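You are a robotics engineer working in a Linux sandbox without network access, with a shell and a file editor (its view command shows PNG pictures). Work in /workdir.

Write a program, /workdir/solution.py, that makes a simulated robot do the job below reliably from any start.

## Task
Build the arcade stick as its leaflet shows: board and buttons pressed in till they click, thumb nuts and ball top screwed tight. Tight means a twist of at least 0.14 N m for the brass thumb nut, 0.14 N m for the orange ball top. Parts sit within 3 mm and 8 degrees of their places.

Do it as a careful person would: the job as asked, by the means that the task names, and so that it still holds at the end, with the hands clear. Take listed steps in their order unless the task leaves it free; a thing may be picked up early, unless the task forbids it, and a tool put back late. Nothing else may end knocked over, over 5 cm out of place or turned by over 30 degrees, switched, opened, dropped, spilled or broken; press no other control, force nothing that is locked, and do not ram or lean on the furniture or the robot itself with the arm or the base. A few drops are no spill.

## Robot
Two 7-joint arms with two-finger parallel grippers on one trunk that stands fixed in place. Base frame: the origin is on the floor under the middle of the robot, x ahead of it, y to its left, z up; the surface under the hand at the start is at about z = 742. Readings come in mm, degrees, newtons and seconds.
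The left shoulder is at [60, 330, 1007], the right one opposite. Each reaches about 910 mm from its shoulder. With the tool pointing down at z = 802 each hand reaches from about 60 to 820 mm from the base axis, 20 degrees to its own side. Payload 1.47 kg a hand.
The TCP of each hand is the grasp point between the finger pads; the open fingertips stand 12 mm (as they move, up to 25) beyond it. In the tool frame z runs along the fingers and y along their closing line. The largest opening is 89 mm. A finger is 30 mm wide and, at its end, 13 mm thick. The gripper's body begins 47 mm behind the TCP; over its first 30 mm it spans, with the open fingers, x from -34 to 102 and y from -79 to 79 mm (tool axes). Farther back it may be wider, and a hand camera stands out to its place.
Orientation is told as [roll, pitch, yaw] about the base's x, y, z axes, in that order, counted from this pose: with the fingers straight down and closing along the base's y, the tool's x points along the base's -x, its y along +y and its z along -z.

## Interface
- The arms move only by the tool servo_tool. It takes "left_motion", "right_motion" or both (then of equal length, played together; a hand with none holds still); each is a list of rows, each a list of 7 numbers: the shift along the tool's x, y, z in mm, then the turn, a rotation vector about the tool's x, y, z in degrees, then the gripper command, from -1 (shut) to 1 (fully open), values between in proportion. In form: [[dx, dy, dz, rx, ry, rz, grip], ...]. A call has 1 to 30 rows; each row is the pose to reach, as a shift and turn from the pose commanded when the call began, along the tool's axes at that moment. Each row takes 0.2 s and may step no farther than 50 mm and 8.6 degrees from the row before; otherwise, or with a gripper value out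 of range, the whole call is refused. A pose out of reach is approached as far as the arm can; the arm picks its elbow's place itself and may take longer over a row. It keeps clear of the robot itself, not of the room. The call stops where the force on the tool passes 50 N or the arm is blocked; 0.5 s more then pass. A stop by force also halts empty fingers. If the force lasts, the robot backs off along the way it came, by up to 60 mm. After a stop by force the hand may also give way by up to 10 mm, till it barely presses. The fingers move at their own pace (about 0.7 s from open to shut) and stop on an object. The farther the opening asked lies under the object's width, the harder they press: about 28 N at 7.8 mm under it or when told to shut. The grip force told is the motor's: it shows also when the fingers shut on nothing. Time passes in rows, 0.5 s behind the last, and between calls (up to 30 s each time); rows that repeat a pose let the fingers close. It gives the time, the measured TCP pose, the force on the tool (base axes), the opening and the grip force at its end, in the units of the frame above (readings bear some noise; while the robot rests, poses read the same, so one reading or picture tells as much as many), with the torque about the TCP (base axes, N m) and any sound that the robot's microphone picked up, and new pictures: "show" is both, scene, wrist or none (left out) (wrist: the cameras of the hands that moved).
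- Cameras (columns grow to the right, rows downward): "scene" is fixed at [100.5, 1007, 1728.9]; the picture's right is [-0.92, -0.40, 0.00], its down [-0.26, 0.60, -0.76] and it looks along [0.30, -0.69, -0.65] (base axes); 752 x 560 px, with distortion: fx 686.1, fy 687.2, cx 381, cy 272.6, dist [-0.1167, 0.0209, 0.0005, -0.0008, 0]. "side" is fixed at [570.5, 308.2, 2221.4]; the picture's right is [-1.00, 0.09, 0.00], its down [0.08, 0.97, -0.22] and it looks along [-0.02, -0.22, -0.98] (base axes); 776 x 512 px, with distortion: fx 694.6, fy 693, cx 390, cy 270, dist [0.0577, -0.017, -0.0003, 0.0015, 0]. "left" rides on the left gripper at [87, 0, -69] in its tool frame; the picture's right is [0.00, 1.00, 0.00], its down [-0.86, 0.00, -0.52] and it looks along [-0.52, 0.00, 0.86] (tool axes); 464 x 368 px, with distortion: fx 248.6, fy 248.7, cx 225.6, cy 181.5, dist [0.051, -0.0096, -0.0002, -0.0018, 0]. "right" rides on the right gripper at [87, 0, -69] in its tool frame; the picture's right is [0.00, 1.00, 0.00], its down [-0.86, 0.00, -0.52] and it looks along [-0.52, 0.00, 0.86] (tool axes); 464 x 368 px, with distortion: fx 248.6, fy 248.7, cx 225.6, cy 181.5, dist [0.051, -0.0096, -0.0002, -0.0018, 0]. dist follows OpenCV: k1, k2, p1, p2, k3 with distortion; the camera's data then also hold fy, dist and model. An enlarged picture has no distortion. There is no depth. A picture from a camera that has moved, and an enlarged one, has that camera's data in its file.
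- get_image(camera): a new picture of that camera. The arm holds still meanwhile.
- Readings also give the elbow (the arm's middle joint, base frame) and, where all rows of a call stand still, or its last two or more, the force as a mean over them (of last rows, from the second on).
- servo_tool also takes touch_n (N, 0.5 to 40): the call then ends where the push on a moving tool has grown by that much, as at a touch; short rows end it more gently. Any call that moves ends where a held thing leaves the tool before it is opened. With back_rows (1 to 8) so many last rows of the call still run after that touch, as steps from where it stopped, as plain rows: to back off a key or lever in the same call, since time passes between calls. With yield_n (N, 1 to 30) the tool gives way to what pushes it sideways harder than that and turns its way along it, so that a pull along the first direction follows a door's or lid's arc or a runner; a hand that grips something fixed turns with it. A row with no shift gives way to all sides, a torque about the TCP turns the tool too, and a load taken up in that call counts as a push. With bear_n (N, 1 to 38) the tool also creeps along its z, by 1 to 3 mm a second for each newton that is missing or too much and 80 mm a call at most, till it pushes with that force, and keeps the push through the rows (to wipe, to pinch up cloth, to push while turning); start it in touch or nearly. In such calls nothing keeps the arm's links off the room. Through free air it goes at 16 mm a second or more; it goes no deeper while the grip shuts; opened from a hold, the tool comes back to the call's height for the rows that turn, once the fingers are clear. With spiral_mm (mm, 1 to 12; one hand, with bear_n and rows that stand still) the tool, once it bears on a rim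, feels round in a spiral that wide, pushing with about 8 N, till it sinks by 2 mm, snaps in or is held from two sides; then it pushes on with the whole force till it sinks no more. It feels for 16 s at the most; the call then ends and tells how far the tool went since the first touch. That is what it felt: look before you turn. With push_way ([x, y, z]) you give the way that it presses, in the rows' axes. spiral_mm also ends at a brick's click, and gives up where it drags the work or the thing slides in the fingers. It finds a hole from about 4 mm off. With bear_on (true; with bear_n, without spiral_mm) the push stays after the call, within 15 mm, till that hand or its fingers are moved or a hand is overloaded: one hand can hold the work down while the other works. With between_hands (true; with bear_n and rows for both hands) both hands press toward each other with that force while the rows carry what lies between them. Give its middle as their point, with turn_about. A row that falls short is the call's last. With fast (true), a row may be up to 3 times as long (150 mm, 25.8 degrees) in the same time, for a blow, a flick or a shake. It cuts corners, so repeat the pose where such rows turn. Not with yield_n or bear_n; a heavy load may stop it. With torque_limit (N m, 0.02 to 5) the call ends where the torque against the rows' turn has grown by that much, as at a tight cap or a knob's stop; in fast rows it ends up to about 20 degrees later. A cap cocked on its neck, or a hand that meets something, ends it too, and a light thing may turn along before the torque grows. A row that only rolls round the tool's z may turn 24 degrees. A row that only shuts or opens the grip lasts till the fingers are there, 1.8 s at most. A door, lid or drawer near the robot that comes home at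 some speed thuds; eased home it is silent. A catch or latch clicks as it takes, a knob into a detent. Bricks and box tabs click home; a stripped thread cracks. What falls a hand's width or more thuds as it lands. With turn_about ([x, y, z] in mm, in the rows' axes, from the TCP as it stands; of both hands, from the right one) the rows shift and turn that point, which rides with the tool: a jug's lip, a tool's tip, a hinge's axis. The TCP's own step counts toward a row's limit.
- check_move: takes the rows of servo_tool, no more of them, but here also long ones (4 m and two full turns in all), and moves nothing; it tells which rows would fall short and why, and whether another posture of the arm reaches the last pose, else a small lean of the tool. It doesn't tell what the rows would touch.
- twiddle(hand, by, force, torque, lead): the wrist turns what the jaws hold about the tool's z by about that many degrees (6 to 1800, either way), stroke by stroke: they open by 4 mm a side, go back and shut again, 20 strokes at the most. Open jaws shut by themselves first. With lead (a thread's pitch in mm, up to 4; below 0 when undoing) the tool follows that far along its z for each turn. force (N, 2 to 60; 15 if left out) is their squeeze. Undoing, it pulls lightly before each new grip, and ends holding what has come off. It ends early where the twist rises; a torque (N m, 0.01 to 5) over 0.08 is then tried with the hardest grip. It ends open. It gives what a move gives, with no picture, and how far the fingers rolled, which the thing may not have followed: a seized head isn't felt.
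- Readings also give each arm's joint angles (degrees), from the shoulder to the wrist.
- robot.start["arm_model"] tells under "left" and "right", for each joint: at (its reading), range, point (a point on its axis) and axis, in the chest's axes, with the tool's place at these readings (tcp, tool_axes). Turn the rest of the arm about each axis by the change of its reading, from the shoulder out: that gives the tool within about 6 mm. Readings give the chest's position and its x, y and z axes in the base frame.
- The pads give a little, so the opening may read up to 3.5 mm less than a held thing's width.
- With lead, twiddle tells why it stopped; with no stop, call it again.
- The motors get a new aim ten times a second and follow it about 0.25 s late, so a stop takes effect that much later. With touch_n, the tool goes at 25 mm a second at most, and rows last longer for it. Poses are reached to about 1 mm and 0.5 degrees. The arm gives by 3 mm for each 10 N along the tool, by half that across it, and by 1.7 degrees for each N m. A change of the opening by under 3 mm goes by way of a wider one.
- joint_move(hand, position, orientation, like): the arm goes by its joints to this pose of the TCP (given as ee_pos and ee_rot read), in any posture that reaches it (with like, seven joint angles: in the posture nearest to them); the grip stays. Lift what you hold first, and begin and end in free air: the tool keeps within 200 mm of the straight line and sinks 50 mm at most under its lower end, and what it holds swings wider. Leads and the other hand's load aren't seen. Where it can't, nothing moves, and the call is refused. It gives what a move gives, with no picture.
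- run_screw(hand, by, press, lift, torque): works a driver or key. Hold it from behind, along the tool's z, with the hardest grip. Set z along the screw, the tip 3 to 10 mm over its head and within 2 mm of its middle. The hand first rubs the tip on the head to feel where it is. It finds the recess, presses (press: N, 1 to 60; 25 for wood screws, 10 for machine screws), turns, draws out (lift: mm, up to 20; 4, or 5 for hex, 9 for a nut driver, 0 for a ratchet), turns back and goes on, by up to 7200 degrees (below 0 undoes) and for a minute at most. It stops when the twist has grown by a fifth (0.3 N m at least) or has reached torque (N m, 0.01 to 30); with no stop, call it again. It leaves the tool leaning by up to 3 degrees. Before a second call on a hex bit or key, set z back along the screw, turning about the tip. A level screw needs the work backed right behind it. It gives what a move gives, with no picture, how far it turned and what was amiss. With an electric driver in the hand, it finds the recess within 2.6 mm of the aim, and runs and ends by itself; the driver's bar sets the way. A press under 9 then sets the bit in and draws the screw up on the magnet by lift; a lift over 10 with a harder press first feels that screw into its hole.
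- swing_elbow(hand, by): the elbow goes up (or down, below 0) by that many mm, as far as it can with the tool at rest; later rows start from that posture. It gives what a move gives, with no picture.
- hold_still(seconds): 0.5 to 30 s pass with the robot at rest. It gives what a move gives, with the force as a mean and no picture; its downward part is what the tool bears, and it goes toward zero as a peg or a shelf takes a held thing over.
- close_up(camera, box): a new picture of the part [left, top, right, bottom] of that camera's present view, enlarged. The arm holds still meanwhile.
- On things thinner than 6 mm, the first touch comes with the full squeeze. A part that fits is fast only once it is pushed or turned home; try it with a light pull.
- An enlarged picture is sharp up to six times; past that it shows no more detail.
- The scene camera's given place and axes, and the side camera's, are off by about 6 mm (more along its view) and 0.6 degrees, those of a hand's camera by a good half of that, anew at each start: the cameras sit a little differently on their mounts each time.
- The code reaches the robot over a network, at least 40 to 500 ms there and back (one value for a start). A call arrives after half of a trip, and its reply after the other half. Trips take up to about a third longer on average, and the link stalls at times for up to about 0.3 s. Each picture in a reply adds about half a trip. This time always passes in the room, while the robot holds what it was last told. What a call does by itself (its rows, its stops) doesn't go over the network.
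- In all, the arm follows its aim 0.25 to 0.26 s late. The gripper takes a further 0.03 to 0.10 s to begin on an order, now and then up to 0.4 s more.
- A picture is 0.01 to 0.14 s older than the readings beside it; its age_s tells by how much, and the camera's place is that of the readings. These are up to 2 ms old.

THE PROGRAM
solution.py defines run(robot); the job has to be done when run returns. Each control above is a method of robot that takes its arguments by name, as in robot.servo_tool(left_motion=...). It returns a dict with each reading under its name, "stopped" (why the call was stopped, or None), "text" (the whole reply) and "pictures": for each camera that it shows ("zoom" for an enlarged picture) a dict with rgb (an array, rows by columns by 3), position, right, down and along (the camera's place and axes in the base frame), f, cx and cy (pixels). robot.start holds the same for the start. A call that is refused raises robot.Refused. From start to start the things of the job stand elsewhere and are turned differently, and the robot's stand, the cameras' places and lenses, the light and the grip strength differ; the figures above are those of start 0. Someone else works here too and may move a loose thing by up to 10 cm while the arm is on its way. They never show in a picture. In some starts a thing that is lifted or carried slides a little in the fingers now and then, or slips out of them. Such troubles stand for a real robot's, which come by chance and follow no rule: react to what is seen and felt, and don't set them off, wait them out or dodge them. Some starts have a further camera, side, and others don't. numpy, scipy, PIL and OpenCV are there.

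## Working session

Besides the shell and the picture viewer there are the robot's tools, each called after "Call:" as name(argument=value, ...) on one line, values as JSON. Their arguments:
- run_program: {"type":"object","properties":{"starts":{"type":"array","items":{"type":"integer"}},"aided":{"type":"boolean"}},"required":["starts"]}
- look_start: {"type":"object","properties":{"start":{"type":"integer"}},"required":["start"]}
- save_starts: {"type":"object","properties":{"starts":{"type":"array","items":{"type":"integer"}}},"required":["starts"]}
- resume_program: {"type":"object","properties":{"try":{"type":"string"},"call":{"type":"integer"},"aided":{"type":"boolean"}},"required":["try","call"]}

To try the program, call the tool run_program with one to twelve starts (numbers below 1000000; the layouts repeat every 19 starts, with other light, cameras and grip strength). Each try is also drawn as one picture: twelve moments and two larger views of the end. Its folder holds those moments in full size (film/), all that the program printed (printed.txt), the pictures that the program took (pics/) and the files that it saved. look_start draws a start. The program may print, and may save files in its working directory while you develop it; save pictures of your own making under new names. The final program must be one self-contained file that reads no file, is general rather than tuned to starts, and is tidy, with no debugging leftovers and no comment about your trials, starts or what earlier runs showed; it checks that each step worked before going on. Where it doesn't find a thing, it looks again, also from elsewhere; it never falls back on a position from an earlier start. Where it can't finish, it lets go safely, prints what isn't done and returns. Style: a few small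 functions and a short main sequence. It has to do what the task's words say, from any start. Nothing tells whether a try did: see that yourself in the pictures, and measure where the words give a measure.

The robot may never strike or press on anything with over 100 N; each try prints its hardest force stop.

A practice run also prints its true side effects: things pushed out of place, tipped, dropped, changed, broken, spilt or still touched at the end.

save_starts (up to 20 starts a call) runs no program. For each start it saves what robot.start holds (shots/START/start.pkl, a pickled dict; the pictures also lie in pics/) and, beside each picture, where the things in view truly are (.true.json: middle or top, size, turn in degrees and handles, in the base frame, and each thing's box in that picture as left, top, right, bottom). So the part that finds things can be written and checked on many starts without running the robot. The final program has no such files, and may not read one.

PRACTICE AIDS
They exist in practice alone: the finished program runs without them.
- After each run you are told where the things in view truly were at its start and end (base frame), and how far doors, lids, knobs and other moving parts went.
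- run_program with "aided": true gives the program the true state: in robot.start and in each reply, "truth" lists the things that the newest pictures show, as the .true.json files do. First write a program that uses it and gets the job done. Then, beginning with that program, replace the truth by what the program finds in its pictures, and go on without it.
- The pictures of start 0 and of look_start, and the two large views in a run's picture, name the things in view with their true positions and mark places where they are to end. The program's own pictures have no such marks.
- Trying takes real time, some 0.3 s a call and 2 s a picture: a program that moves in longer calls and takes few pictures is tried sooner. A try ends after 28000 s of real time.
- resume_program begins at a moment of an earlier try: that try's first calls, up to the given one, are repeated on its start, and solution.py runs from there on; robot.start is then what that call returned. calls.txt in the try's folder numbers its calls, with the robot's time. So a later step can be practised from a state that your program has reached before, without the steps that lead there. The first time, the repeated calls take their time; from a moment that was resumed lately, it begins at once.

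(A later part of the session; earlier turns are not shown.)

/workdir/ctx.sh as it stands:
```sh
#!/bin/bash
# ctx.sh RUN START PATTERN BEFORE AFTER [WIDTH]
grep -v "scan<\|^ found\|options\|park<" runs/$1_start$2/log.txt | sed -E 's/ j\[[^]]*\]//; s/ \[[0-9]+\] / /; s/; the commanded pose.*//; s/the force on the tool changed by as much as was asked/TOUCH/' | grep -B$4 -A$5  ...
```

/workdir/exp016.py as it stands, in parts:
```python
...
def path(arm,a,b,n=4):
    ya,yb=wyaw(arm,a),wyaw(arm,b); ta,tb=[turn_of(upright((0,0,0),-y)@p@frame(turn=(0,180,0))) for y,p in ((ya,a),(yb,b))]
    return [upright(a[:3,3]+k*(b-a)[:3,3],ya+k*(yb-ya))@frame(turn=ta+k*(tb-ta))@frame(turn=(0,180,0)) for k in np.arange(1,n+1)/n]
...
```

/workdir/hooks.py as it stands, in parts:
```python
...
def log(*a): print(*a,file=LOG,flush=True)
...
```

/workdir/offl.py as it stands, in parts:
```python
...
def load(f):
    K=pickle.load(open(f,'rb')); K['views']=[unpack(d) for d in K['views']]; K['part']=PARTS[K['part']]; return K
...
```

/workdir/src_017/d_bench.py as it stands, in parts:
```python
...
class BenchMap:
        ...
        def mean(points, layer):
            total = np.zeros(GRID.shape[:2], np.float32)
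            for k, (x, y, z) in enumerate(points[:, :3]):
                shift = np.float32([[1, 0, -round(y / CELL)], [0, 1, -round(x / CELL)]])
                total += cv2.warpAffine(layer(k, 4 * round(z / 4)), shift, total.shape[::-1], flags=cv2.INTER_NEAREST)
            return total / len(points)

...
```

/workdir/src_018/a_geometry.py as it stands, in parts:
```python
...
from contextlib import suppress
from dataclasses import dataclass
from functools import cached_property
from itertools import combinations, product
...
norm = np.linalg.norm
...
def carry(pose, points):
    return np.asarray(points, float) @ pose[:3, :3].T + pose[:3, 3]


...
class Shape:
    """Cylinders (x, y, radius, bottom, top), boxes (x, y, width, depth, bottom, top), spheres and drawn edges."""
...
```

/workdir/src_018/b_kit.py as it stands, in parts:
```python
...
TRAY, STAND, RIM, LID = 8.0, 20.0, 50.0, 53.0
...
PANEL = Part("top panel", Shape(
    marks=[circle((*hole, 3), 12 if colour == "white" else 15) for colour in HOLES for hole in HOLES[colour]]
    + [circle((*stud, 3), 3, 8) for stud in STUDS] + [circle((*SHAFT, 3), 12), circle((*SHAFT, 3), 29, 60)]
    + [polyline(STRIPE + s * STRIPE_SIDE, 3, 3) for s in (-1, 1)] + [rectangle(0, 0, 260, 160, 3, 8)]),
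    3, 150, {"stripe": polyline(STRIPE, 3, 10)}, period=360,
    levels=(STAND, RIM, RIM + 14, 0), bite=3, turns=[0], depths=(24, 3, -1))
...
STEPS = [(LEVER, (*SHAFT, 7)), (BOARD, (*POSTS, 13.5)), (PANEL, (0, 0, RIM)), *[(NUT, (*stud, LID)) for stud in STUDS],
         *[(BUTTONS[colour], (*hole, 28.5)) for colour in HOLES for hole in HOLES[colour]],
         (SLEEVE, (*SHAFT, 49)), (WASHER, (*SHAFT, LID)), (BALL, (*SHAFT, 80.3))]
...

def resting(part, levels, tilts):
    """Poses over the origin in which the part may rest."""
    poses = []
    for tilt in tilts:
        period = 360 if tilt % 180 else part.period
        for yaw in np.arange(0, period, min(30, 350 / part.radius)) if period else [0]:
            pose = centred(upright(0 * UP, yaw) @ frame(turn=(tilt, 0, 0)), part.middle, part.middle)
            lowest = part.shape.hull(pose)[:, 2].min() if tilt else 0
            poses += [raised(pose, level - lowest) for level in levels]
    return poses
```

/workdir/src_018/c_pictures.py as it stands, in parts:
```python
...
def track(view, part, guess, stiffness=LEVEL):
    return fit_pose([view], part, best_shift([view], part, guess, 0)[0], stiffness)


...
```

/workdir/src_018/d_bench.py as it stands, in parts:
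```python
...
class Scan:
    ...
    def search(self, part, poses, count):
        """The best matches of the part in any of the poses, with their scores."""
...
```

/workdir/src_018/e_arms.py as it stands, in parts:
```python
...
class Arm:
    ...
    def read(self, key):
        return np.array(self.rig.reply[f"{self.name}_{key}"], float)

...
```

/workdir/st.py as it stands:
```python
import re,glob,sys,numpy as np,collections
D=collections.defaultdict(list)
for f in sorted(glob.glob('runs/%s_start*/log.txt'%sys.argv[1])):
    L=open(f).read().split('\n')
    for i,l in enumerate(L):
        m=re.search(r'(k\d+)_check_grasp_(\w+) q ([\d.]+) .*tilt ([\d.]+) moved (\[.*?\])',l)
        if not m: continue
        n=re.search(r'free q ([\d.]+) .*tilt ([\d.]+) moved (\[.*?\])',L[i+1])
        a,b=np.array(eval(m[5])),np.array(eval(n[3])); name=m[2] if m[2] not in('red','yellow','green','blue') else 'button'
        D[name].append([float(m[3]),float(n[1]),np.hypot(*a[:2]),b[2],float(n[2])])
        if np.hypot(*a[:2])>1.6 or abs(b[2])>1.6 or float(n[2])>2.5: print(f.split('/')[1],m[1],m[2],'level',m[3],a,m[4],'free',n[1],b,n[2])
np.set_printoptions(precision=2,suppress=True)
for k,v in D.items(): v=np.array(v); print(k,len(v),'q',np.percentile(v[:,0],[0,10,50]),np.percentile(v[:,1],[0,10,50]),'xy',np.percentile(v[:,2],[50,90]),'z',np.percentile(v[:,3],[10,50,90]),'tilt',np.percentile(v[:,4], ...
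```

```bash
cd /workdir && python3 pg.py 1[78] | cut -c1-120; python3 st.py 018 | cut -c1-130 | tail -70
```

```text
017_start0 l ('r1', 'y0') rel 146 z 21.7 22.2 Fz -0.3 open 45.9 35.8 35.8 panel z 762.0
017_start1 l ('r1', 'y0') rel 146 z 21.7 22.5 Fz 2.2 open 46.2 35.6 35.6 panel z 762.0
017_start11 l ('r1', 'y0') rel 145 z 23.0 23.4 Fz 0.9 open 45.7 34.8 34.8 panel z 762.0
017_start13 r ('r0', 'y1') rel 56 z 22.9 24.2 Fz 4.0 open 25.6 14.8 14.8 panel z 762.0
017_start15 l ('r1', 'y0') rel 145 z 23.6 23.9 Fz 0.7 open 46.3 34.4 34.4 panel z 762.0
017_start17 l ('r1', 'y0') rel 146 z 22.7 23.1 Fz 3.2 open 45.4 35.1 35.1 panel z 762.0
017_start2 l ('r1', 'y0') rel 146 z 22.9 23.3 Fz 0.4 open 45.9 35.3 35.3 panel z 762.0
017_start4 l ('r1', 'y0') rel 145 z 23.1 23.5 Fz -0.4 open 45.6 35.0 35.0 panel z 762.0
017_start9 l ('r1', 'y0') rel 146 z 23.0 23.7 Fz 2.3 open 45.7 34.7 34.7 panel z 762.0
018_start0 l ('r1', 'y0') rel 145 z 22.2 22.9 Fz 1.3 open 45.3 35.3 35.3 panel z 762.0
018_start12 l ('r1', 'y0') rel 145 z 22.5 23.4 Fz 4.1 open 45.9 34.8 34.8 panel z 762.0
018_start12 l ('r0', 'y1') rel 56 z 23.3 23.6 Fz 0.5 open 25.8 15.4 15.4 panel z 792.0
018_start13 l ('y0', 'y1') rel 180 z 23.8 23.9 Fz 0.9 open 20.5 7.8 7.8 panel z 762.0
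018_start13 l ('r0', 'y0') rel -68 z 23.8 25.1 Fz 5.2 open 21.3 9.7 0.1 panel z 792.0
018_start13 l ('r1', 'y0') rel -34 z 22.2 23.4 Fz 4.3 open 46.0 35.0 35.0 panel z 792.0
018_start14 r ('r1', 'y1') rel 111 z 22.4 23.0 Fz 2.3 open 21.7 11.3 11.3 panel z 762.0
018_start14 l ('r1', 'y1') rel -69 z 24.0 24.4 Fz 0.9 open 21.4 10.2 0.2 panel z 792.0
018_start14 l ('r0', 'y0') rel -69 z 23.7 24.9 Fz 2.5 open 21.4 9.7 0.1 panel z 792.0
018_start14 r ('r1', 'y0') rel 146 z 21.7 22.1 Fz 0.9 open 46.1 35.5 35.5 panel z 792.0
018_start16 l ('r1', 'y0') rel 146 z 23.0 23.2 Fz 0.2 open 45.5 34.9 34.9 panel z 762.0
018_start18 l ('r1', 'y0') rel 145 z 23.1 23.5 Fz 3.8 open 45.4 34.8 34.8 panel z 762.0
018_start3 l ('r1', 'y0') rel 146 z 22.8 23.6 Fz 4.1 open 46.1 34.7 34.7 panel z 762.0
018_start4 l ('r1', 'y0') rel 146 z 21.1 22.2 Fz 2.5 open 45.5 35.8 35.8 panel z 762.0
018_start5 l ('r1', 'y0') rel 145 z 22.3 23.1 Fz 0.6 open 45.6 35.1 35.1 panel z 762.0
018_start5 r ('r1', 'y0') rel 145 z 22.1 22.8 Fz 3.7 open 45.7 35.0 35.0 panel z 792.0
018_start6 l ('r1', 'y0') rel 145 z 21.1 22.2 Fz 3.7 open 45.6 35.7 35.7 panel z 762.0
018_start7 l ('r1', 'y0') rel 145 z 22.9 23.7 Fz 1.8 open 45.6 34.8 34.8 panel z 762.0
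018_start8 r ('r1', 'y0') rel -34 z 23.6 23.9 Fz 2.7 open 46.5 34.5 34.5 panel z 762.0
018_start0 k040 thumb level 0.81 [0.18 0.42 0.  ] 19.1 free 0.84 [ 0.25  0.5  -0.12] 18.8
018_start0 k083 yellow level 0.77 [-0.06 -0.3   0.  ] 0.0 free 0.77 [-0.71 -0.84  0.57] 5.0
018_start0 k085 yellow level 0.77 [ 0.03 -0.04  0.  ] 0.4 free 0.90 [-0.03  0.63 -0.2 ] 4.5
018_start12 k135 sleeve level 0.79 [ 0.01 -0.05  0.  ] 0.2 free 0.68 [-0.79 -0.68  1.01] 2.8
018_start13 k010 lever level 0.59 [-0.45 -2.05  0.  ] 0.0 free 0.60 [-0.36 -1.97  0.22] 0.2
018_start13 k056 thumb level 0.84 [ 0.38  0.06 -0.  ] 89.9 free 0.91 [-1.06  0.17 -0.67] 90.0
018_start13 k094 green level 0.80 [ 0.22 -0.23  0.  ] 0.1 free 0.81 [ 0.04 -0.32  1.22] 4.7
018_start13 k096 green level 0.65 [0.05 0.02 0.  ] 0.2 free 0.85 [-0.1   0.07 -0.79] 3.7
018_start13 k136 white level 0.64 [ 1.39 -1.44 -0.  ] 0.0 free 0.88 [ 2.03 -1.43  0.68] 2.7
018_start14 k013 board level 0.65 [ 0.4  -2.11  0.  ] 0.0 free 0.69 [-0.36 -1.66  0.93] 2.0
018_start14 k042 thumb level 0.85 [-0.55  0.15  0.  ] 0.0 free 0.88 [-0.65  2.13 -1.52] 8.0
018_start14 k061 thumb level 0.70 [-1.23  0.56  0.  ] 0.1 free 0.86 [-0.72  1.41  0.45] 4.3
018_start14 k076 red level 0.71 [0.7  1.81 0.  ] 0.0 free 0.74 [0.53 1.58 0.32] 1.0
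018_start14 k083 yellow level 0.71 [-1.28  1.87  0.  ] 0.0 free 0.83 [-1.31  1.91  0.46] 0.8
018_start14 k118 blue level 0.72 [-0.15  1.09  0.  ] 0.1 free 0.66 [-0.68  1.5   0.69] 5.2
018_start14 k147 sleeve level 0.92 [-1.42 -0.82  0.  ] 0.0 free 0.92 [-1.24 -0.57  0.31] 0.5
018_start14 k153 sleeve level 0.50 [-0.6   1.54  0.  ] 0.0 free 0.59 [-0.73  1.72  0.1 ] 1.3
018_start16 k035 thumb level 0.75 [0.4  0.47 0.  ] 0.0 free 0.92 [1.01 0.6  0.27] 2.7
018_start16 k066 red level 0.61 [0.06 0.12 0.  ] 0.0 free 0.66 [-1.42 -0.37  0.13] 5.6
018_start16 k068 red level 0.55 [-0.32 -0.01  0.  ] 0.4 free 0.84 [-0.53  0.89  0.03] 4.5
018_start18 k038 thumb level 0.89 [-0.03 -2.24  0.  ] 0.3 free 0.94 [ 0.14 -2.53  0.21] 1.1
018_start18 k052 thumb level 0.84 [ 0.93 -0.6   0.  ] 0.1 free 0.87 [ 0.56 -1.52  0.73] 3.5
018_start18 k073 yellow level 0.69 [1.86 0.69 0.  ] 0.0 free 0.79 [2.29 0.82 0.43] 1.3
018_start18 k089 green level 0.72 [-0.47  2.35 -0.  ] 0.1 free 0.74 [-0.44  1.28 -1.13] 0.5
018_start18 k094 green level 0.78 [ 0.35 -0.71  0.  ] 0.1 free 0.79 [-0.25 -1.13  2.4 ] 2.1
018_start18 k096 green level 0.74 [-0.02 -0.05  0.  ] 0.2 free 0.74 [-0.55 -0.45  1.66] 1.0
018_start18 k101 blue level 0.77 [ 1.61 -1.16  0.  ] 0.3 free 0.84 [ 1.37 -1.76 -0.2 ] 1.0
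018_start3 k058 thumb level 0.78 [ 1.63 -1.81 -0.  ] 0.1 free 0.85 [ 1.42 -1.97 -0.25] 1.6
018_start3 k094 green level 0.72 [-0.31  1.65  0.  ] 0.0 free 0.81 [-1.01  1.38 -0.17] 1.3
018_start3 k108 blue level 0.76 [ 0.05 -0.27  0.  ] 0.0 free 0.82 [-0.7  -0.65  0.72] 5.2
018_start3 k110 blue level 0.73 [0.01 0.04 0.  ] 0.1 free 0.87 [-0.07  0.4  -0.73] 4.3
018_start3 k115 blue level 0.69 [-0.49  0.24  0.  ] 0.1 free 0.81 [-0.96  0.38  1.27] 5.3
018_start3 k117 blue level 0.66 [ 0.11 -0.02 -0.  ] 0.3 free 0.82 [-0.08  0.04 -1.16] 4.1
018_start3 k136 sleeve level 0.53 [ 0.26  0.04 -0.  ] 0.0 free 0.65 [-0.85 -1.76  3.23] 1.8
018_start3 k138 sleeve level 0.59 [ 0.07 -0.12  0.  ] 0.5 free 0.84 [-1.36 -1.4   2.98] 0.9
018_start3 k140 sleeve level 0.00 [6.22 8.   0.  ] 0.3 free 0.00 [6.22 8.   0.  ] 0.3
018_start4 k020 top level 0.38 [ 1.98  0.71 -0.  ] 0.4 free 0.91 [-0.72  0.22 -3.29] 2.8
018_start4 k039 thumb level 0.87 [0.08 0.53 0.  ] 0.0 free 0.83 [-2.47  0.03 -2.22] 9.8
018_start4 k042 thumb level 0.95 [ 1.96 -0.77  0.  ] 0.1 free 0.90 [ 2.1  -0.45  0.32] 0.4
018_start4 k049 thumb level 0.89 [-0.18 -2.24 -0.  ] 0.1 free 0.92 [ 0.27 -2.28 -0.23] 1.0
018_start5 k076 red level 0.66 [0.16 0.12 0.  ] 0.0 free 0.64 [-0.51 -1.19  0.55] 6.0
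018_start5 k121 blue level 0.61 [-0.24 -0.77  0.  ] 0.0 free 0.66 [-1.25 -1.46  0.72] 5.8
018_start6 k023 top level 0.88 [ 1.55 -1.28 -0.  ] 0.1 free 0.90 [ 1.55 -1.29 -0.08] 0.1
018_start6 k039 thumb level 0.22 [7.95 7.04 0.  ] 0.0 free 0.24 [12.62  1.93  2.7 ] 15.3
018_start6 k121 blue level 0.72 [-0.   -0.22  0.  ] 0.0 free 0.76 [-0.7   1.06  0.34] 5.7
018_start6 k123 blue level 0.69 [0.03 0.05 0.  ] 0.2 free 0.81 [ 0.34  0.92 -0.28] 4.6
018_start6 k128 blue level 0.73 [-0.69  0.1   0.  ] 0.0 free 0.80 [-1.59 -0.39  0.82] 5.6
018_start7 k019 top level 0.84 [1.74 0.43 0.  ] 0.1 free 0.85 [1.78 0.48 0.19] 0.1
018_start7 k075 yellow level 0.72 [ 0.19 -0.65  0.  ] 0.0 free 0.73 [ 0.47 -0.85  1.01] 5.0
018_start7 k077 yellow level 0.56 [ 0.02 -0.3  -0.  ] 0.3 free 0.76 [-0.11  0.18 -0.73] 4.3
018_start7 k096 green level 0.75 [-1.14  1.35  0.  ] 0.0 free 0.77 [-1.38  0.79  0.02] 1.1
018_start7 k098 green level 0.70 [-0.06  0.07  0.  ] 0.1 free 0.72 [-0.14  1.16  3.6 ] 2.9
018_start7 k110 blue level 0.70 [-0.17 -1.04 -0.  ] 0.0 free 0.56 [-0.95 -1.09  0.66] 5.2
018_start7 k129 white level 0.71 [ 1.82 -1.27  0.  ] 0.0 free 0.78 [ 1.85 -1.51  0.33] 0.9
018_start7 k131 white level 0.54 [ 0.21 -1.2   0.  ] 0.3 free 0.83 [ 0.07 -0.12  1.94] 1.1
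018_start8 k014 board level 0.49 [-0.63  2.06  0.  ] 0.1 free 0.74 [-0.27  1.09 -1.98] 0.7
018_start8 k051 thumb level 0.93 [ 0.06  0.2  -0.  ] 0.1 free 0.90 [-1.16  1.58 -1.78] 7.4
018_start8 k090 green level 0.78 [ 1.7   1.38 -0.  ] 0.0 free 0.81 [ 0.24  0.61 -0.32] 5.0
018_start8 k092 green level 0.72 [-0.04 -0.33  0.  ] 0.2 free 0.88 [ 0.43  0.54 -0.01] 4.3
018_start8 k104 blue level 0.76 [-0.27  0.24  0.  ] 0.1 free 0.74 [-0.99  0.51  0.91] 5.0
018_start8 k158 ball level 0.54 [2.96 3.07 0.  ] 0.1 free 1.00 [-0.18 -0.3   6.23] 0.3
lever 24 q [0.47 0.5  0.59] [0.51 0.54 0.61] xy [0.19 0.88] z [0.14 0.26 0.45] tilt [0.3 0.4]
board 24 q [0.46 0.49 0.57] [0.59 0.63 0.71] xy [0.25 1.21] z [0.14 0.68 1.02] tilt [1.1 1.8]
top 32 q [0.38 0.78 0.84] [0.76 0.8  0.88] xy [0.29 1.77] z [-0.13 -0.03  0.11] tilt [0.2  0.58]
thumb 110 q [0.22 0.8  0.88] [0.24 0.83 0.91] xy [0.2  1.14] z [-0.49 -0.02  0.36] tilt [0.75 2.  ]
button 198 q [0.54 0.63 0.76] [0.56 0.72 0.83] xy [0.19 1.07] z [-0.19  0.2   0.7 ] tilt [1.1  4.16]
white 49 q [0.54 0.67 0.77] [0.67 0.74 0.87] xy [0.2  1.18] z [-0.05  0.23  0.7 ] tilt [1.2  1.72]
sleeve 32 q [0.   0.54 0.85] [0.   0.69 0.86] xy [0.45 1.51] z [-0.28  0.36  0.69] tilt [0.4  1.29]
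dust 22 q [0.63 0.65 0.79] [0.66 0.71 0.84] xy [0.12 0.95] z [-0.39  0.06  0.42] tilt [0.9  1.49]
ball 25 q [0.54 0.85 0.95] [0.74 0.89 0.97] xy [0.33 1.06] z [-0.08  0.24  0.63] tilt [0.1 0.3]
```

```bash
cd /workdir && python3 - <<'E'
import re
p='src/b_kit.py'; s=open(p).read()
s=s.replace('''def resting(part, levels, tilts):''','''def lid_with(steps):
    """The panel, with all that stands out of it after these steps."""
    cylinders = [(x + place[0], y + place[1], radius, max(bottom + place[2], LID) - RIM, top + place[2] - RIM)
                 for part, place in steps for x, y, radius, bottom, top in part.shape.cylinders if top + place[2] > LID]
    return replace(PANEL, shape=Shape(cylinders, marks=PANEL.shape.fixed, step=3))


def resting(part, levels, tilts):''')
open(p,'w').write(s)
p='src/a_geometry.py'; s=open(p).read()
s=s.replace('from dataclasses import dataclass\n','from dataclasses import dataclass, replace\n')
open(p,'w').write(s)
E
cat > tl.py <<'E'
exec(open('offl.py').read())
import collections
res=[]
for st in map(int,sys.argv[1:]):
    d=f'runs/018_start{st}'; step=0; ref=None; after=False; out=[]
    for l in open(d+'/log.txt'):
        if l.startswith('STEP'): step=int(l.split()[1])
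        if 'let_go<release<insert' in l: after=True
        if 'check_grasp' in l or l.startswith('STEP'): after=False
        m=re.search(r'(k\d+_follow_lid_top)',l)
        if m and os.path.exists(f'{d}/{m[1]}.pkl'):
            K=load(f'{d}/{m[1]}.pkl'); lid=lid_with(STEPS[:step+after])
            if ref is None: ref=K['pose']
            t=time.time(); pose,q=track(K['views'][0],lid,ref); t=time.time()-t
            e=lambda p:max(norm(carry(p,s)-carry(ref,s)) for s in [(0,0,0),(98,0,0),(-80,0,0)])
            out.append(f"{step}{'a' if after else ''}:{K['q']:.2f}/{e(K['pose']):.1f}>{q:.2f}/{e(pose):.1f}")
            res.append((step,K['q'],e(K['pose']),q,e(pose),t))
    print(st,' '.join(out))
res=np.array(res)
for a,b in [(3,6),(7,12),(13,16),(17,19)]:
    r=res[(res[:,0]>=a)&(res[:,0]<=b)]; print(a,b,len(r),'old q',np.percentile(r[:,1],[0,10,50]),'e',np.percentile(r[:,2],[50,90,100]),'new q',np.percentile(r[:,3],[0,10,50]),'e',np.percentile(r[:,4],[50,90,100]),'t',r[:,5].mean())
E
python3 tl.py 0 6 7 8 14
```

```text
0 3:0.85/0.0>0.81/0.1 3a:0.80/0.3>0.73/0.3 4:0.78/0.4>0.75/0.2 4a:0.79/0.1>0.73/0.2 5:0.86/0.6>0.86/0.6 5a:0.80/0.8>0.76/0.8 6:0.82/0.7>0.80/0.7 6a:0.81/0.9>0.72/0.9 7:0.72/0.9>0.77/0.9 7a:0.77/1.0>0.76/1.0 8:0.79/0.9>0.79/0.9 8a:0.81/1.0>0.83/0.9 9:0.70/1.1>0.73/0.9 9a:0.72/0.9>0.78/0.8 10:0.74/1.0>0.80/0.9 10a:0.73/1.0>0.80/1.0 11:0.69/1.2>0.82/1.1 11a:0.72/1.2>0.86/1.1 12:0.61/0.9>0.80/1.1 12a:0.67/0.8>0.77/1.0 13:0.68/1.5>0.76/1.1 13a:0.64/1.0>0.76/0.8 14:0.56/0.8>0.75/0.9 14a:0.55/2.9>0.78/0.9 15:0.66/0.9>0.75/1.0 15a:0.70/0.8>0.76/0.8 16:0.67/0.8>0.78/0.7 16a:0.69/1.0>0.77/0.9 17:0.66/0.8>0.79/0.9 17a:0.63/0.9>0.76/0.9 18:0.60/1.0>0.72/1.0 18a:0.62/0.9>0.75/0.9 19:0.62/1.1>0.74/1.1 19a:0.58/1.0>0.74/1.0
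6 3:0.90/0.0>0.83/0.1 3a:0.84/0.7>0.76/0.8 4:0.83/0.6>0.84/0.7 4a:0.84/0.6>0.79/0.6 5:0.81/1.1>0.81/1.1 5a:0.82/1.5>0.72/1.5 6:0.36/7.3>0.39/0.9 6:0.80/6.7>0.78/6.7 6a:0.79/6.8>0.75/6.9 7:0.79/7.0>0.77/7.0 7a:0.78/6.9>0.80/7.0 8:0.78/7.0>0.79/7.0 8a:0.80/6.8>0.77/6.7 9:0.73/6.9>0.76/6.9 9a:0.73/6.9>0.80/7.0 10:0.72/6.9>0.76/6.9 10a:0.78/6.9>0.80/6.9 11:0.63/7.0>0.80/7.1 11a:0.69/6.9>0.79/7.0 12:0.60/7.1>0.78/7.2 12a:0.65/7.1>0.78/7.2 13:0.65/6.8>0.76/6.9 13a:0.67/6.8>0.80/6.9 14:0.65/7.1>0.78/7.1 14a:0.65/6.9>0.78/6.9 15:0.69/6.8>0.75/6.8 15a:0.65/6.7>0.76/6.7 16:0.39/8.8>0.73/6.7 16:0.66/7.0>0.37/0.9 16a:0.66/7.1>0.80/6.9 17:0.73/7.1>0.81/7.0 17a:0.67/7.2>0.77/7.2 18:0.64/7.1>0.76/7.1 18a:0.64/6.9>0.80/7.1 19:0.63/7.2>0.81/7.1 19a:0.65/7.1>0.77/7.0
7 3:0.66/0.0>0.63/0.1 3a:0.62/0.5>0.59/0.3 4:0.80/0.9>0.76/0.9 4a:0.80/1.2>0.75/1.2 5:0.80/1.4>0.77/1.3 5a:0.75/1.5>0.67/1.5 6:0.53/2.1>0.68/2.1 6a:0.47/2.1>0.60/2.0 7:0.59/1.7>0.64/1.6 7a:0.64/1.6>0.63/1.5 8:0.65/1.9>0.61/1.8 8a:0.68/1.8>0.62/1.5 9:0.62/1.4>0.65/1.4 9a:0.62/1.9>0.61/1.8 10:0.57/1.6>0.57/1.6 10a:0.64/1.8>0.62/1.8 11:0.52/1.9>0.67/1.7 11a:0.54/1.7>0.65/1.7 12:0.47/2.0>0.64/1.6 12a:0.55/2.2>0.62/1.9 13:0.54/1.8>0.64/1.8 13a:0.50/2.0>0.59/1.9 14:0.43/1.9>0.64/1.6 14a:0.39/2.0>0.61/1.7 15:0.45/1.4>0.51/1.6 15a:0.47/1.6>0.54/1.5 16:0.41/2.1>0.56/1.9 16a:0.32/3.5>0.58/1.7 17:0.62/2.3>0.69/2.2 17a:0.62/2.5>0.68/2.4 18:0.59/2.5>0.64/2.3 18a:0.60/2.5>0.67/2.5 19:0.56/2.5>0.69/2.3 19a:0.54/2.5>0.63/2.3
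8 3:0.82/0.0>0.82/0.0 3a:0.86/1.0>0.79/1.0 4:0.82/0.2>0.84/0.2 4a:0.81/0.4>0.77/0.4 5:0.87/0.3>0.87/0.3 5a:0.85/0.3>0.78/0.3 6:0.82/0.4>0.82/0.4 6a:0.85/0.2>0.79/0.2 7:0.82/0.9>0.81/0.9 7a:0.80/1.3>0.83/1.3 8:0.77/1.2>0.79/1.3 8a:0.79/0.9>0.79/1.1 9:0.75/0.5>0.81/0.4 9a:0.78/1.0>0.77/1.0 10:0.69/1.1>0.80/1.0 10a:0.69/1.1>0.80/1.0 11:0.70/0.9>0.82/0.7 11a:0.69/1.0>0.79/1.0 12:0.63/0.8>0.77/0.7 12a:0.67/1.0>0.77/0.9 13:0.65/0.7>0.82/0.7 13a:0.53/2.8>0.76/0.5 14:0.56/3.1>0.75/0.7 14a:0.59/3.5>0.77/0.8 15:0.76/0.8>0.81/0.7 15a:0.82/0.9>0.82/0.9 16:0.74/0.7>0.78/0.8 16a:0.67/1.0>0.78/1.0 17:0.70/1.0>0.82/1.0 17a:0.68/0.8>0.80/0.8 18:0.63/0.8>0.74/0.8 18a:0.64/0.9>0.80/0.9 19:0.64/0.9>0.79/0.9 19a:0.64/0.7>0.75/0.7
14 3:0.76/0.0>0.75/0.0 3a:0.80/0.9>0.75/0.9 4:0.67/0.7>0.60/0.8 4a:0.68/0.7>0.60/0.8 5:0.46/1.5>0.47/1.5 5a:0.54/1.4>0.44/1.1 6:0.54/2.2>0.54/1.9 6a:0.51/1.0>0.48/0.8 7:0.68/1.1>0.63/1.1 7a:0.72/0.6>0.64/0.6 8:0.64/0.6>0.65/0.6 8a:0.61/0.7>0.62/0.7 9:0.68/0.4>0.55/0.4 9a:0.66/0.7>0.56/0.5 10:0.53/0.6>0.51/0.7 10a:0.51/0.6>0.57/0.6 11:0.63/0.6>0.72/0.6 11a:0.61/0.5>0.75/0.5 12:0.48/0.6>0.52/0.6 12a:0.50/0.3>0.55/0.3 13:0.48/1.2>0.45/0.4 13a:0.44/0.4>0.53/0.3 14:0.44/1.6>0.48/0.8 14a:0.42/1.3>0.53/0.4 15:0.54/0.6>0.59/0.5 15a:0.56/0.6>0.57/0.6 16:0.42/0.8>0.60/0.1 16a:0.32/3.2>0.58/0.4 17:0.56/0.8>0.72/0.8 17a:0.52/0.5>0.71/0.5 17:0.53/0.4>0.63/0.4 17a:0.50/0.7>0.57/0.7 17:0.63/0.7>0.58/0.5 17a:0.54/0.9>0.56/0.8
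3 6 41 old q [0.36 0.53 0.8 ] e [0.72 2.09 7.31] new q [0.39 0.54 0.75] e [0.76 1.92 6.92] t 0.07921370645848716
7 12 60 old q [0.47 0.54 0.69] e [1.1  6.92 7.14] new q [0.51 0.57 0.77] e [1.07 6.98 7.21] t 0.2100083033243815
13 16 41 old q [0.32 0.41 0.56] e [1.59 6.86 8.84] new q [0.37 0.53 0.75] e [0.9  6.88 7.14] t 0.4348690102740032
17 19 30 old q [0.5  0.54 0.63] e [1.01 7.1  7.25] new q [0.56 0.63 0.74] e [1.02 7.07 7.23] t 0.5587230761845906
```

```bash
cd /workdir && ./ctx.sh 018 6 "k063" 32 8 200
```

```text
    t1303 r settle<screw<screw [485.9, -254.0, 843.2] [-0.1, 0.1, -159.7] F[0.5, -0.2, -0.5] o33.4 
    t1305 r lower<screw<screw [486.1, -253.5, 829.2] [-0.1, 0.1, -159.7] F[-0.3, 0.7, 0.7] o33.4 
    t1306 r work_fingers<screw<screw<fasten [486.3, -253.7, 829.3] [-0.1, 0.1, -159.7] F[0.0, -0.3, 0.2] o21.8 
    t1308 r bear<screw<screw<fasten [486.3, -253.7, 829.3] [-0.1, 0.1, -159.7] F[-1.2, -0.2, 3.1] o21.8 
    t1369 r twiddle<tighten<screw<screw [484.9, -254.6, 826.6] [0.5, 0.0, -10.6] F[-0.8, -0.7, 0.1] o33.5 fingers rolled: 1110.0 | strokes: 7
    t1428 r twiddle<tighten<screw<screw [481.2, -255.6, 825.2] [0.8, 0.4, -11.1] F[-0.3, -0.2, 0.3] o32.2 fingers rolled: 900.0 | strokes: 6
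    t1454 r twiddle<tighten<screw<screw [481.5, -256.9, 825.0] [0.7, 0.2, 11.4] F[0.1, 0.2, 0.1] o32.2 fingers rolled: 159.0 | strokes: 3 | stopped: the twist at the wrist rose to the torque asked for
    t1472 r twiddle<tighten<screw<screw [480.7, -258.2, 824.6] [0.3, -0.8, 127.4] F[-0.9, 0.2, 0.2] o32.8 fingers rolled: 2.0 | strokes: 2 | stopped: the twist at the wrist rose to the torque asked fo
    t1473 r work_fingers<let_go<screw<screw [480.8, -258.2, 824.6] [0.3, -0.8, 127.4] F[0.2, 0.0, 0.2] o43.0 
    t1475 r let_go<screw<screw [479.6, -257.8, 849.2] [0.2, -0.8, 127.4] F[0.1, 0.1, -0.4] o43.0 
    t1480 r travel<go_to_best [496.2, -223.1, 932.3] [0.0, 0.0, -104.8] F[0.1, 0.1, 0.2] o88.6 
    t1481 r travel<go_to_best [495.1, -224.0, 931.2] [0.0, 0.0, -105.0] F[-0.5, 0.8, -0.5] o88.6 
    t1485 r travel<go_to_best [465.0, -230.4, 931.3] [-0.2, 0.2, -45.0] F[0.0, -0.2, -0.6] o88.6 
  k059_id_thumb q 0.91 [479.78, -257.31, 794.65] yaw -77.6 tilt 0.0 moved [-5.88, -3.69, -0.35] in case [122.7, 61.3, 52.6]
DONE thumb nut case [424.08, -131.96, 742.0] yaw -92.6 tilt 0.0
STEP 6 thumb nut (118, -68, 53.0) t1485 cpu 160
    t1493 l travel<go_to_best [712.2, 260.2, 878.7] [-0.1, -0.1, 60.2] F[0.1, 0.1, -0.4] o88.5 
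    t1498 l travel<go_to_best [529.0, 294.0, 892.2] [0.3, -0.1, 168.6] F[-0.1, 0.0, -0.1] o88.5 
    t1503 l travel<go_to_best [722.9, 327.1, 878.1] [-0.1, 0.3, -89.9] F[0.2, -0.3, 0.0] o88.5 
  k060_id_thumb q 0.93 [726.29, 291.84, 742.0] yaw -0.0 tilt 0.0 moved [0.29, -0.16, -0.0]
    t1510 l travel<go_to_best [726.7, 291.7, 834.7] [0.1, 0.0, -134.9] F[-0.1, -0.4, -0.4] o88.5 
    t1511 l travel<go_to_best [726.7, 292.6, 815.3] [0.1, 0.0, -134.8] F[-0.4, 0.5, 0.9] o88.5 
    t1512 l work_fingers<take<mount<mount [726.8, 292.5, 815.5] [0.1, 0.0, -135.3] F[-0.4, 0.4, -0.4] o35.4 
  k061_take_thumb q 0.95 [726.32, 292.09, 742.0] yaw -0.0 tilt 0.0 moved [0.04, 0.24, -0.0]
    t1514 l settle<close_on<take [725.9, 292.6, 785.4] [0.1, -0.1, -134.8] F[-0.6, 0.0, 0.0] o35.4 
    t1516 l lower<close_on<take [725.5, 292.6, 770.9] [0.1, 0.0, -134.8] F[-0.9, -0.7, -0.8] o35.4 
    t1517 l work_fingers<close_on<take<mount [725.5, 292.7, 770.8] [0.1, 0.0, -134.8] F[0.9, 0.0, -0.1] o21.6 
    t1519 l close_on<take<mount [725.8, 292.6, 799.8] [0.1, 0.0, -134.8] F[0.5, -1.0, 0.3] o21.6 
  k062_check_grasp_thumb q 0.96 [725.57, 292.49, 771.0] yaw -135.0 tilt 0.0 moved [-1.05, 0.5, -0.0]
      free q 0.97 [725.62, 292.48, 770.96] yaw -135.0 tilt 0.3 moved [-1.01, 0.49, -0.04]
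    t1524 l travel<go_to_best [438.7, 21.8, 892.9] [0.0, -0.3, 133.9] F[0.0, -0.2, -0.1] o21.6 
    t1528 l travel<go_to_best [352.2, -245.7, 852.4] [-0.1, 0.1, 42.8] F[0.2, -0.1, 0.5] o21.6 
  k063_follow_lid_top q 0.36 [417.2, -133.16, 792.0] yaw -92.2 tilt 0.0 moved [-6.88, -1.2, 0.0] in case [1.5, -6.8, 50.0]
SETBACK the case has moved
    t1533 l travel<go_to_best [480.7, 59.5, 786.2] [0.1, -0.2, 104.7] F[0.6, -0.2, -0.8] o21.6 
    t1535 l lower<set_down<empty_hand [480.7, 58.5, 772.0] [0.1, -0.2, 104.6] F[0.8, -0.6, 0.0] o21.6 
    t1536 l work_fingers<let_go<release<set_do [480.8, 58.5, 771.9] [0.1, -0.1, 104.6] F[-0.4, 0.3, 0.1] o32.0 
    t1537 l let_go<release<set_down [481.3, 58.1, 796.4] [0.1, -0.1, 104.6] F[0.0, 0.5, -0.2] o32.0 
    t1635 r travel<go_to_best [500.9, -111.9, 1008.2] [-0.1, 0.1, -165.1] F[-0.5, 0.2, -0.5] o89.0 
    t1640 r travel<go_to_best [423.5, -54.2, 1005.1] [0.3, -0.2, -90.1] F[-0.3, 0.8, 0.1] o88.5 
  k065_id_top q 0.86 [421.06, -134.19, 792.0] yaw -94.1 tilt 0.0 moved [-0.94, -0.19, 0.0]
```

```bash
cd /workdir && for s in 0 3 4 5 6 7 8 12 13 14 16 18; do echo "== $s: $(grep -E 'SETBACK|^STEP' runs/018_start$s/log.txt | grep -B1 SETBACK | sed -E 's/^STEP ([0-9]+).*/@\1/; s/SETBACK //' | grep -v '^--' | tr '\n' ';' | cut -c1-600)"; done; grep -h "id_case" runs/018_start*/log.txt | awk '{print $3}' | sort | tr '\n' ' '
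```

```text
== 0: @14;something is in the way of the fingers at the blue button;@14;something is in the way of the fingers at the blue button;@14;the blue button isn't where it was expected;no blue button is in sight;
== 3: the white button isn't where it was expected;@3;the thumb nut has slipped out;@17;the sleeve isn't held as it should be;
== 4: @18;the dust washer isn't where it was expected;@18;the dust washer isn't where it was expected;
== 5: the white button isn't where it was expected;@16;the case has moved;@16;the white button isn't where it was expected;the white button isn't where it was expected;the white button isn't where it was expected;no white button is in sight;@16;the white button isn't where it was expected;the white button isn't where it was expected;the white button isn't where it was expected;no white button is in sight;@19;the case has moved;
== 6: the white button isn't where it was expected;@1;the board isn't where it was expected;@3;the thumb nut has slipped out;@4;the thumb nut isn't held as it should be;the left hand didn't get there: stopped in row 1 (left hand): the held thing left the tool; the commanded pose is now the measured one;@6;the case has moved;@16;the case has moved;
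== 7: @3;the left hand didn't get there: stopped in row 14 (left hand): the held thing left the tool; the commanded pose is now the measured one;@14;the case has moved;@14;the blue button isn't where it was expected;no blue button is in sight;@14;the blue button isn't where it was expected;the blue button isn't where it was expected;no blue button is in sight;@16;the case has moved;@16;the white button isn't where it was expected;no white button is in sight;@16;the white button isn't where it was expected;the white button isn't where it was expected;the white button isn't where it was expected;no wh
== 8: @14;something is in the way of the fingers at the blue button;@14;the blue button isn't where it was expected;no blue button is in sight;@14;the blue button isn't where it was expected;no blue button is in sight;@19;the left hand didn't get there: stopped in row 4 (left hand): the force on the tool changed by as much as was asked; the commanded pose now lies on the row's line, as far along as the tool got;
== 12: the white button isn't where it was expected;@3;the thumb nut has slipped out;
== 13: the white button isn't where it was expected;@2;the top panel has slipped out;@12;the green button isn't where it was expected;the green button isn't where it was expected;the green button isn't where it was expected;no green button is in sight;@16;the white button has moved;
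== 14: @2;the top panel has slipped out;@2;the top panel has slipped out;@16;the case has moved;@16;the white button isn't where it was expected;the white button isn't where it was expected;the white button isn't where it was expected;no white button is in sight;@16;the white button isn't where it was expected;the white button isn't where it was expected;the white button isn't where it was expected;no white button is in sight;
== 16: the white button isn't where it was expected;@6;the thumb nut has slipped out;
== 18: the white button isn't where it was expected;@3;the thumb nut has slipped out;
0.45 0.51 0.52 0.52 0.54 0.56 0.56 0.56 0.58 0.59 0.60 0.60 0.62 0.62 0.63 0.64 0.64 0.64 0.65 0.66 0.67 0.67 0.67 0.68 0.68 0.68 0.68 0.69 0.69 0.69 0.70 0.70 0.70 0.73 0.73 0.76 
```

```bash
cd /workdir && ./ctx.sh 018 13 "SETBACK the green" 12 22 170 | grep -v "travel<" ; echo; ./ctx.sh 018 6 "SETBACK the board" 6 12 170 | grep -v "travel<"
```

```text
  k098_id_green q 0.92 [312.54, 0.08, 771.51] yaw -60.4 tilt 0.0 moved [0.45, -0.3, -0.49] in case [61.7, 18.6, 29.5]
    t1429 r settle<press<fasten [312.5, 2.4, 842.8] [0.1, -0.2, -90.5] F[-0.6, 0.1, -0.3] o0.1 
    t1431 r settle<press<fasten [312.9, 0.7, 843.1] [0.1, -0.2, -90.5] F[-0.1, 0.4, 0.0] o0.1 
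    t1433 r lower<press<fasten [313.2, 1.8, 827.9] [0.0, -0.2, -90.5] F[0.3, -0.1, 0.4] o0.1 heard: snap | stopped in row 8 (right hand): TOUCH
DONE green button case [330.75, -61.72, 742.0] yaw 89.7 tilt 0.0
STEP 12 green button (62, -19, 28.5) t1433 cpu 118
  k099_id_green q 0.31 [308.9, 408.21, 785.21] yaw 0.1 tilt 175.5 moved [-14.16, -5.35, 26.64]
SETBACK the green button isn't where it was expected
  k100_id_green q 0.24 [231.51, -382.75, 747.3] yaw 84.0 tilt 91.1 moved [-8.57, -4.33, -11.27]
SETBACK the green button isn't where it was expected
  k101_id_green q 0.29 [317.64, 434.93, 748.31] yaw -18.8 tilt 28.4 moved [-26.84, -3.87, -10.26]
SETBACK the green button isn't where it was expected
SETBACK no green button is in sight
STEP 12 green button (62, -19, 28.5) t1595 cpu 165
  k103_id_green q 0.94 [466.07, -43.54, 742.0] yaw 0.0 tilt 0.0 moved [0.07, 0.46, -0.0]
    t1637 r work_fingers<take<mount<mount [466.0, -44.0, 830.5] [0.1, 0.0, -150.0] F[0.6, 0.8, -0.8] o47.6 
  k104_take_green q 0.93 [466.05, -43.4, 742.0] yaw 0.0 tilt 0.0 moved [-0.02, 0.14, -0.0]
    t1640 r settle<close_on<take [465.5, -43.5, 805.6] [0.1, -0.1, -150.0] F[-0.6, 0.7, 0.5] o47.6 
    t1642 r lower<close_on<take [466.1, -42.7, 786.1] [0.1, 0.0, -150.1] F[0.4, 0.8, 0.6] o47.6 
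    t1644 r work_fingers<close_on<take<mount [466.2, -42.7, 786.5] [0.1, 0.0, -150.1] F[-0.6, -0.3, 0.4] o33.4 
    t1645 r close_on<take<mount [465.6, -43.4, 816.2] [0.1, 0.0, -150.0] F[0.1, -0.5, 0.4] o33.4 
  k105_check_grasp_green q 0.75 [465.03, -43.76, 771.7] yaw -149.9 tilt 0.0 moved [-0.42, 0.33, 0.0]

  k013_id_lever q 0.63 [423.75, -52.93, 750.0] yaw -92.5 tilt 0.0 moved [-0.18, 0.67, 1.0] in case [-80.7, -4.2, 8.0]
DONE lever unit case [424.31, -133.7, 742.0] yaw -92.6 tilt 0.0
STEP 1 board (40, 8, 13.5) t306 cpu 51
  k014_id_board q 0.27 [360.36, 408.07, 746.54] yaw -179.7 tilt 0.0 moved [-1.64, 6.07, -3.46]
SETBACK the board isn't where it was expected
  k015_id_board q 0.78 [616.79, 112.33, 762.0] yaw -90.0 tilt 0.0 moved [0.79, 0.33, 0.0]
    t337 l work_fingers<take<mount<mount [616.2, 112.0, 825.0] [-0.2, 0.2, 179.8] F[-0.5, -0.4, -0.4] o76.0 
  k016_take_board q 0.59 [617.14, 112.2, 762.0] yaw -90.1 tilt 0.0 moved [0.35, -0.13, -0.0]
    t339 l settle<close_on<take [617.9, 113.0, 796.8] [0.0, -0.1, -179.9] F[-1.4, 0.3, 0.3] o76.0 
    t340 l settle<close_on<take [617.6, 112.1, 797.9] [0.0, 0.0, -179.9] F[0.7, 0.6, -0.8] o76.0 
    t343 l lower<close_on<take [617.5, 111.3, 779.0] [0.0, -0.1, -179.9] F[-0.1, -0.1, 0.2] o76.0 
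    t344 l work_fingers<close_on<take<mount [617.5, 111.3, 779.2] [0.0, 0.0, -179.9] F[-0.5, 0.4, 0.0] o62.1 
    t346 l close_on<take<mount [617.2, 110.9, 809.6] [0.0, 0.0, -179.9] F[-0.8, 0.8, 0.0] o62.1 
```

```bash
cd /workdir && for s in 6 12 16; do ./ctx.sh 018 $s "SETBACK the thumb nut has" 7 0 150 | grep -v "travel<"; echo; done; ./ctx.sh 018 6 "SETBACK the thumb nut isn't held" 7 3 170;  ./ctx.sh 018 7 "SETBACK the left hand" 6 0 170; for s in 0 1 2 4 5 9 10 11 12 13 15 17; do echo "== $s: $(grep -E 'SETBACK|^STEP' runs/017_start$s/log.txt | grep -B1 SETBACK | grep -E "slip|left the|held as|has moved|^STEP" | sed -E 's/^STEP ([0-9]+).*/@\1/; s/SETBACK //' | grep -v '^--' | tr '\n' ';' | cut -c1-200)"; done
```

```text
    t448 l work_fingers<take<mount<mount [635.7, 381.6, 813.7] [-0.1, 0.2, -180.0] F[-0.1, -0.9, 0.2] o35.4 
  k027_take_thumb q 0.94 [635.65, 380.95, 742.0] yaw -0.0 tilt 0.0 moved [0.13, -0.15, 0.0]
    t450 l settle<close_on<take [635.7, 380.9, 785.5] [-0.1, 0.2, -180.0] F[-0.3, -0.2, 1.1] o35.4 
    t452 l lower<close_on<take [635.8, 380.7, 770.7] [-0.1, 0.2, -180.0] F[0.2, 0.0, 0.0] o35.4 
    t453 l work_fingers<close_on<take<mount [635.8, 380.8, 770.8] [-0.1, 0.2, -180.0] F[0.1, 0.7, 0.6] o21.5 
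    t455 l close_on<take<mount [635.3, 380.5, 800.3] [-0.1, 0.2, -180.0] F[0.1, -0.7, -0.5] o0.1 stopped in row 5 (left hand): the held thing left the
SETBACK the thumb nut has slipped out

    t493 l work_fingers<take<mount<mount [624.6, 310.7, 816.2] [0.1, 0.0, -90.1] F[-0.4, -0.3, 0.5] o35.1 
  k030_take_thumb q 0.88 [625.79, 311.65, 742.0] yaw 0.0 tilt 0.0 moved [-0.04, 0.07, 0.0]
    t495 l settle<close_on<take [625.6, 311.2, 785.1] [0.1, 0.0, -90.1] F[0.0, 0.8, -0.2] o35.1 
    t497 l lower<close_on<take [625.7, 311.6, 770.6] [0.1, 0.0, -90.1] F[0.4, 0.5, 0.3] o35.1 
    t498 l work_fingers<close_on<take<mount [625.7, 311.7, 770.8] [0.1, 0.0, -90.1] F[0.6, -0.3, 0.1] o21.7 
    t500 l close_on<take<mount [626.0, 311.9, 800.7] [0.2, 0.0, -90.1] F[0.2, 0.1, 0.8] o0.0 
SETBACK the thumb nut has slipped out

    t803 r work_fingers<take<mount<mount [499.0, 128.7, 824.3] [0.0, 0.0, -89.9] F[-0.1, 0.6, 0.1] o36.1 
  k048_take_thumb q 0.87 [499.6, 130.04, 750.0] yaw -0.0 tilt 0.0 moved [-0.19, 0.18, 0.0]
    t806 r settle<close_on<take [500.5, 130.0, 792.4] [0.0, 0.0, -89.9] F[0.6, 0.0, 0.2] o36.1 
    t808 r lower<close_on<take [500.8, 130.7, 780.2] [0.0, 0.0, -89.9] F[-0.8, -0.7, -0.5] o36.1 
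    t809 r work_fingers<close_on<take<mount [500.9, 130.7, 780.3] [0.0, 0.0, -89.9] F[0.5, 0.4, -0.1] o21.5 
    t810 r close_on<take<mount [500.4, 130.5, 810.0] [0.0, 0.0, -89.9] F[0.0, 0.0, -0.2] o0.0 
SETBACK the thumb nut has slipped out

    t831 l settle<close_on<take [632.8, 380.5, 785.9] [-0.2, 0.0, 179.9] F[-0.8, -0.5, 0.7] o35.1 
    t832 l settle<close_on<take [634.8, 380.8, 784.8] [0.0, 0.4, -179.6] F[-0.5, 0.7, -0.3] o35.1 
    t834 l lower<close_on<take [634.3, 381.0, 770.6] [0.0, 0.4, -179.6] F[-0.1, -0.5, 0.1] o35.1 
    t834 l work_fingers<close_on<take<mount [634.3, 381.0, 770.7] [0.0, 0.4, -179.6] F[-0.1, -0.2, 0.6] o21.5 
    t836 l close_on<take<mount [634.9, 381.8, 801.4] [0.0, 0.4, -179.6] F[-0.2, 0.4, 0.5] o5.2 
  k039_check_grasp_thumb q 0.22 [643.54, 388.28, 772.7] yaw 180.0 tilt 0.0 moved [7.95, 7.04, 0.0]
      free q 0.24 [648.2, 383.17, 775.4] yaw 179.8 tilt 15.3 moved [12.62, 1.93, 2.7]
SETBACK the thumb nut isn't held as it should be
    t838 l travel<go_to_best [635.4, 382.0, 803.1] [-0.1, 0.7, -179.6] F[0.4, -0.4, 1.9] o0.0 stopped in row 1 (left hand): the held thing left the tool
SETBACK the left hand didn't get there: stopped in row 1 (left hand): the held thing left the tool
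STEP 4 thumb nut (-118, -68, 53.0) t927 cpu 149
    t410 l lower<close_on<take [558.9, -47.5, 771.4] [0.1, 0.0, 120.1] F[0.0, -0.2, -0.6] o35.2 
    t411 l work_fingers<close_on<take<mount [559.0, -47.5, 771.4] [0.1, 0.0, 120.1] F[0.4, 0.1, 0.1] o22.0 
    t412 l close_on<take<mount [558.9, -47.5, 801.2] [0.1, 0.0, 120.1] F[0.7, 0.2, -0.3] o22.0 
  k024_check_grasp_thumb q 0.90 [558.8, -47.75, 771.8] yaw 120.0 tilt 0.0 moved [0.03, -0.01, -0.0]
      free q 0.89 [558.98, -47.51, 771.6] yaw 120.0 tilt 1.5 moved [0.21, 0.23, -0.2]
    t416 l travel<go_to_best [446.4, -10.4, 892.8] [-0.3, 0.1, 68.7] F[0.3, -0.5, -0.2] o0.1 heard: thud | stopped in row 14 (left hand): the held thing left the tool
SETBACK the left hand didn't get there: stopped in row 14 (left hand): the held thing left the tool
== 0: @0;the lever unit has moved;@3;@6;
== 1: @3;the thumb nut has slipped out;
== 2: @3;@3;@5;@7;the red button has moved;
== 4: @3;@3;@3;@3;
== 5: 
== 9: 
== 10: 
== 11: @7;the red button has moved;@7;@7;@7;the red button has moved;
== 12: @1;@1;the board has moved;
== 13: @0;@1;@2;the right hand didn't get there: stopped in row 2 (right hand): the held thing left the tool; the commanded pose is now the measured one;
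== 15: @3;the thumb nut has moved;@3;@3;@3;
== 17: 
```

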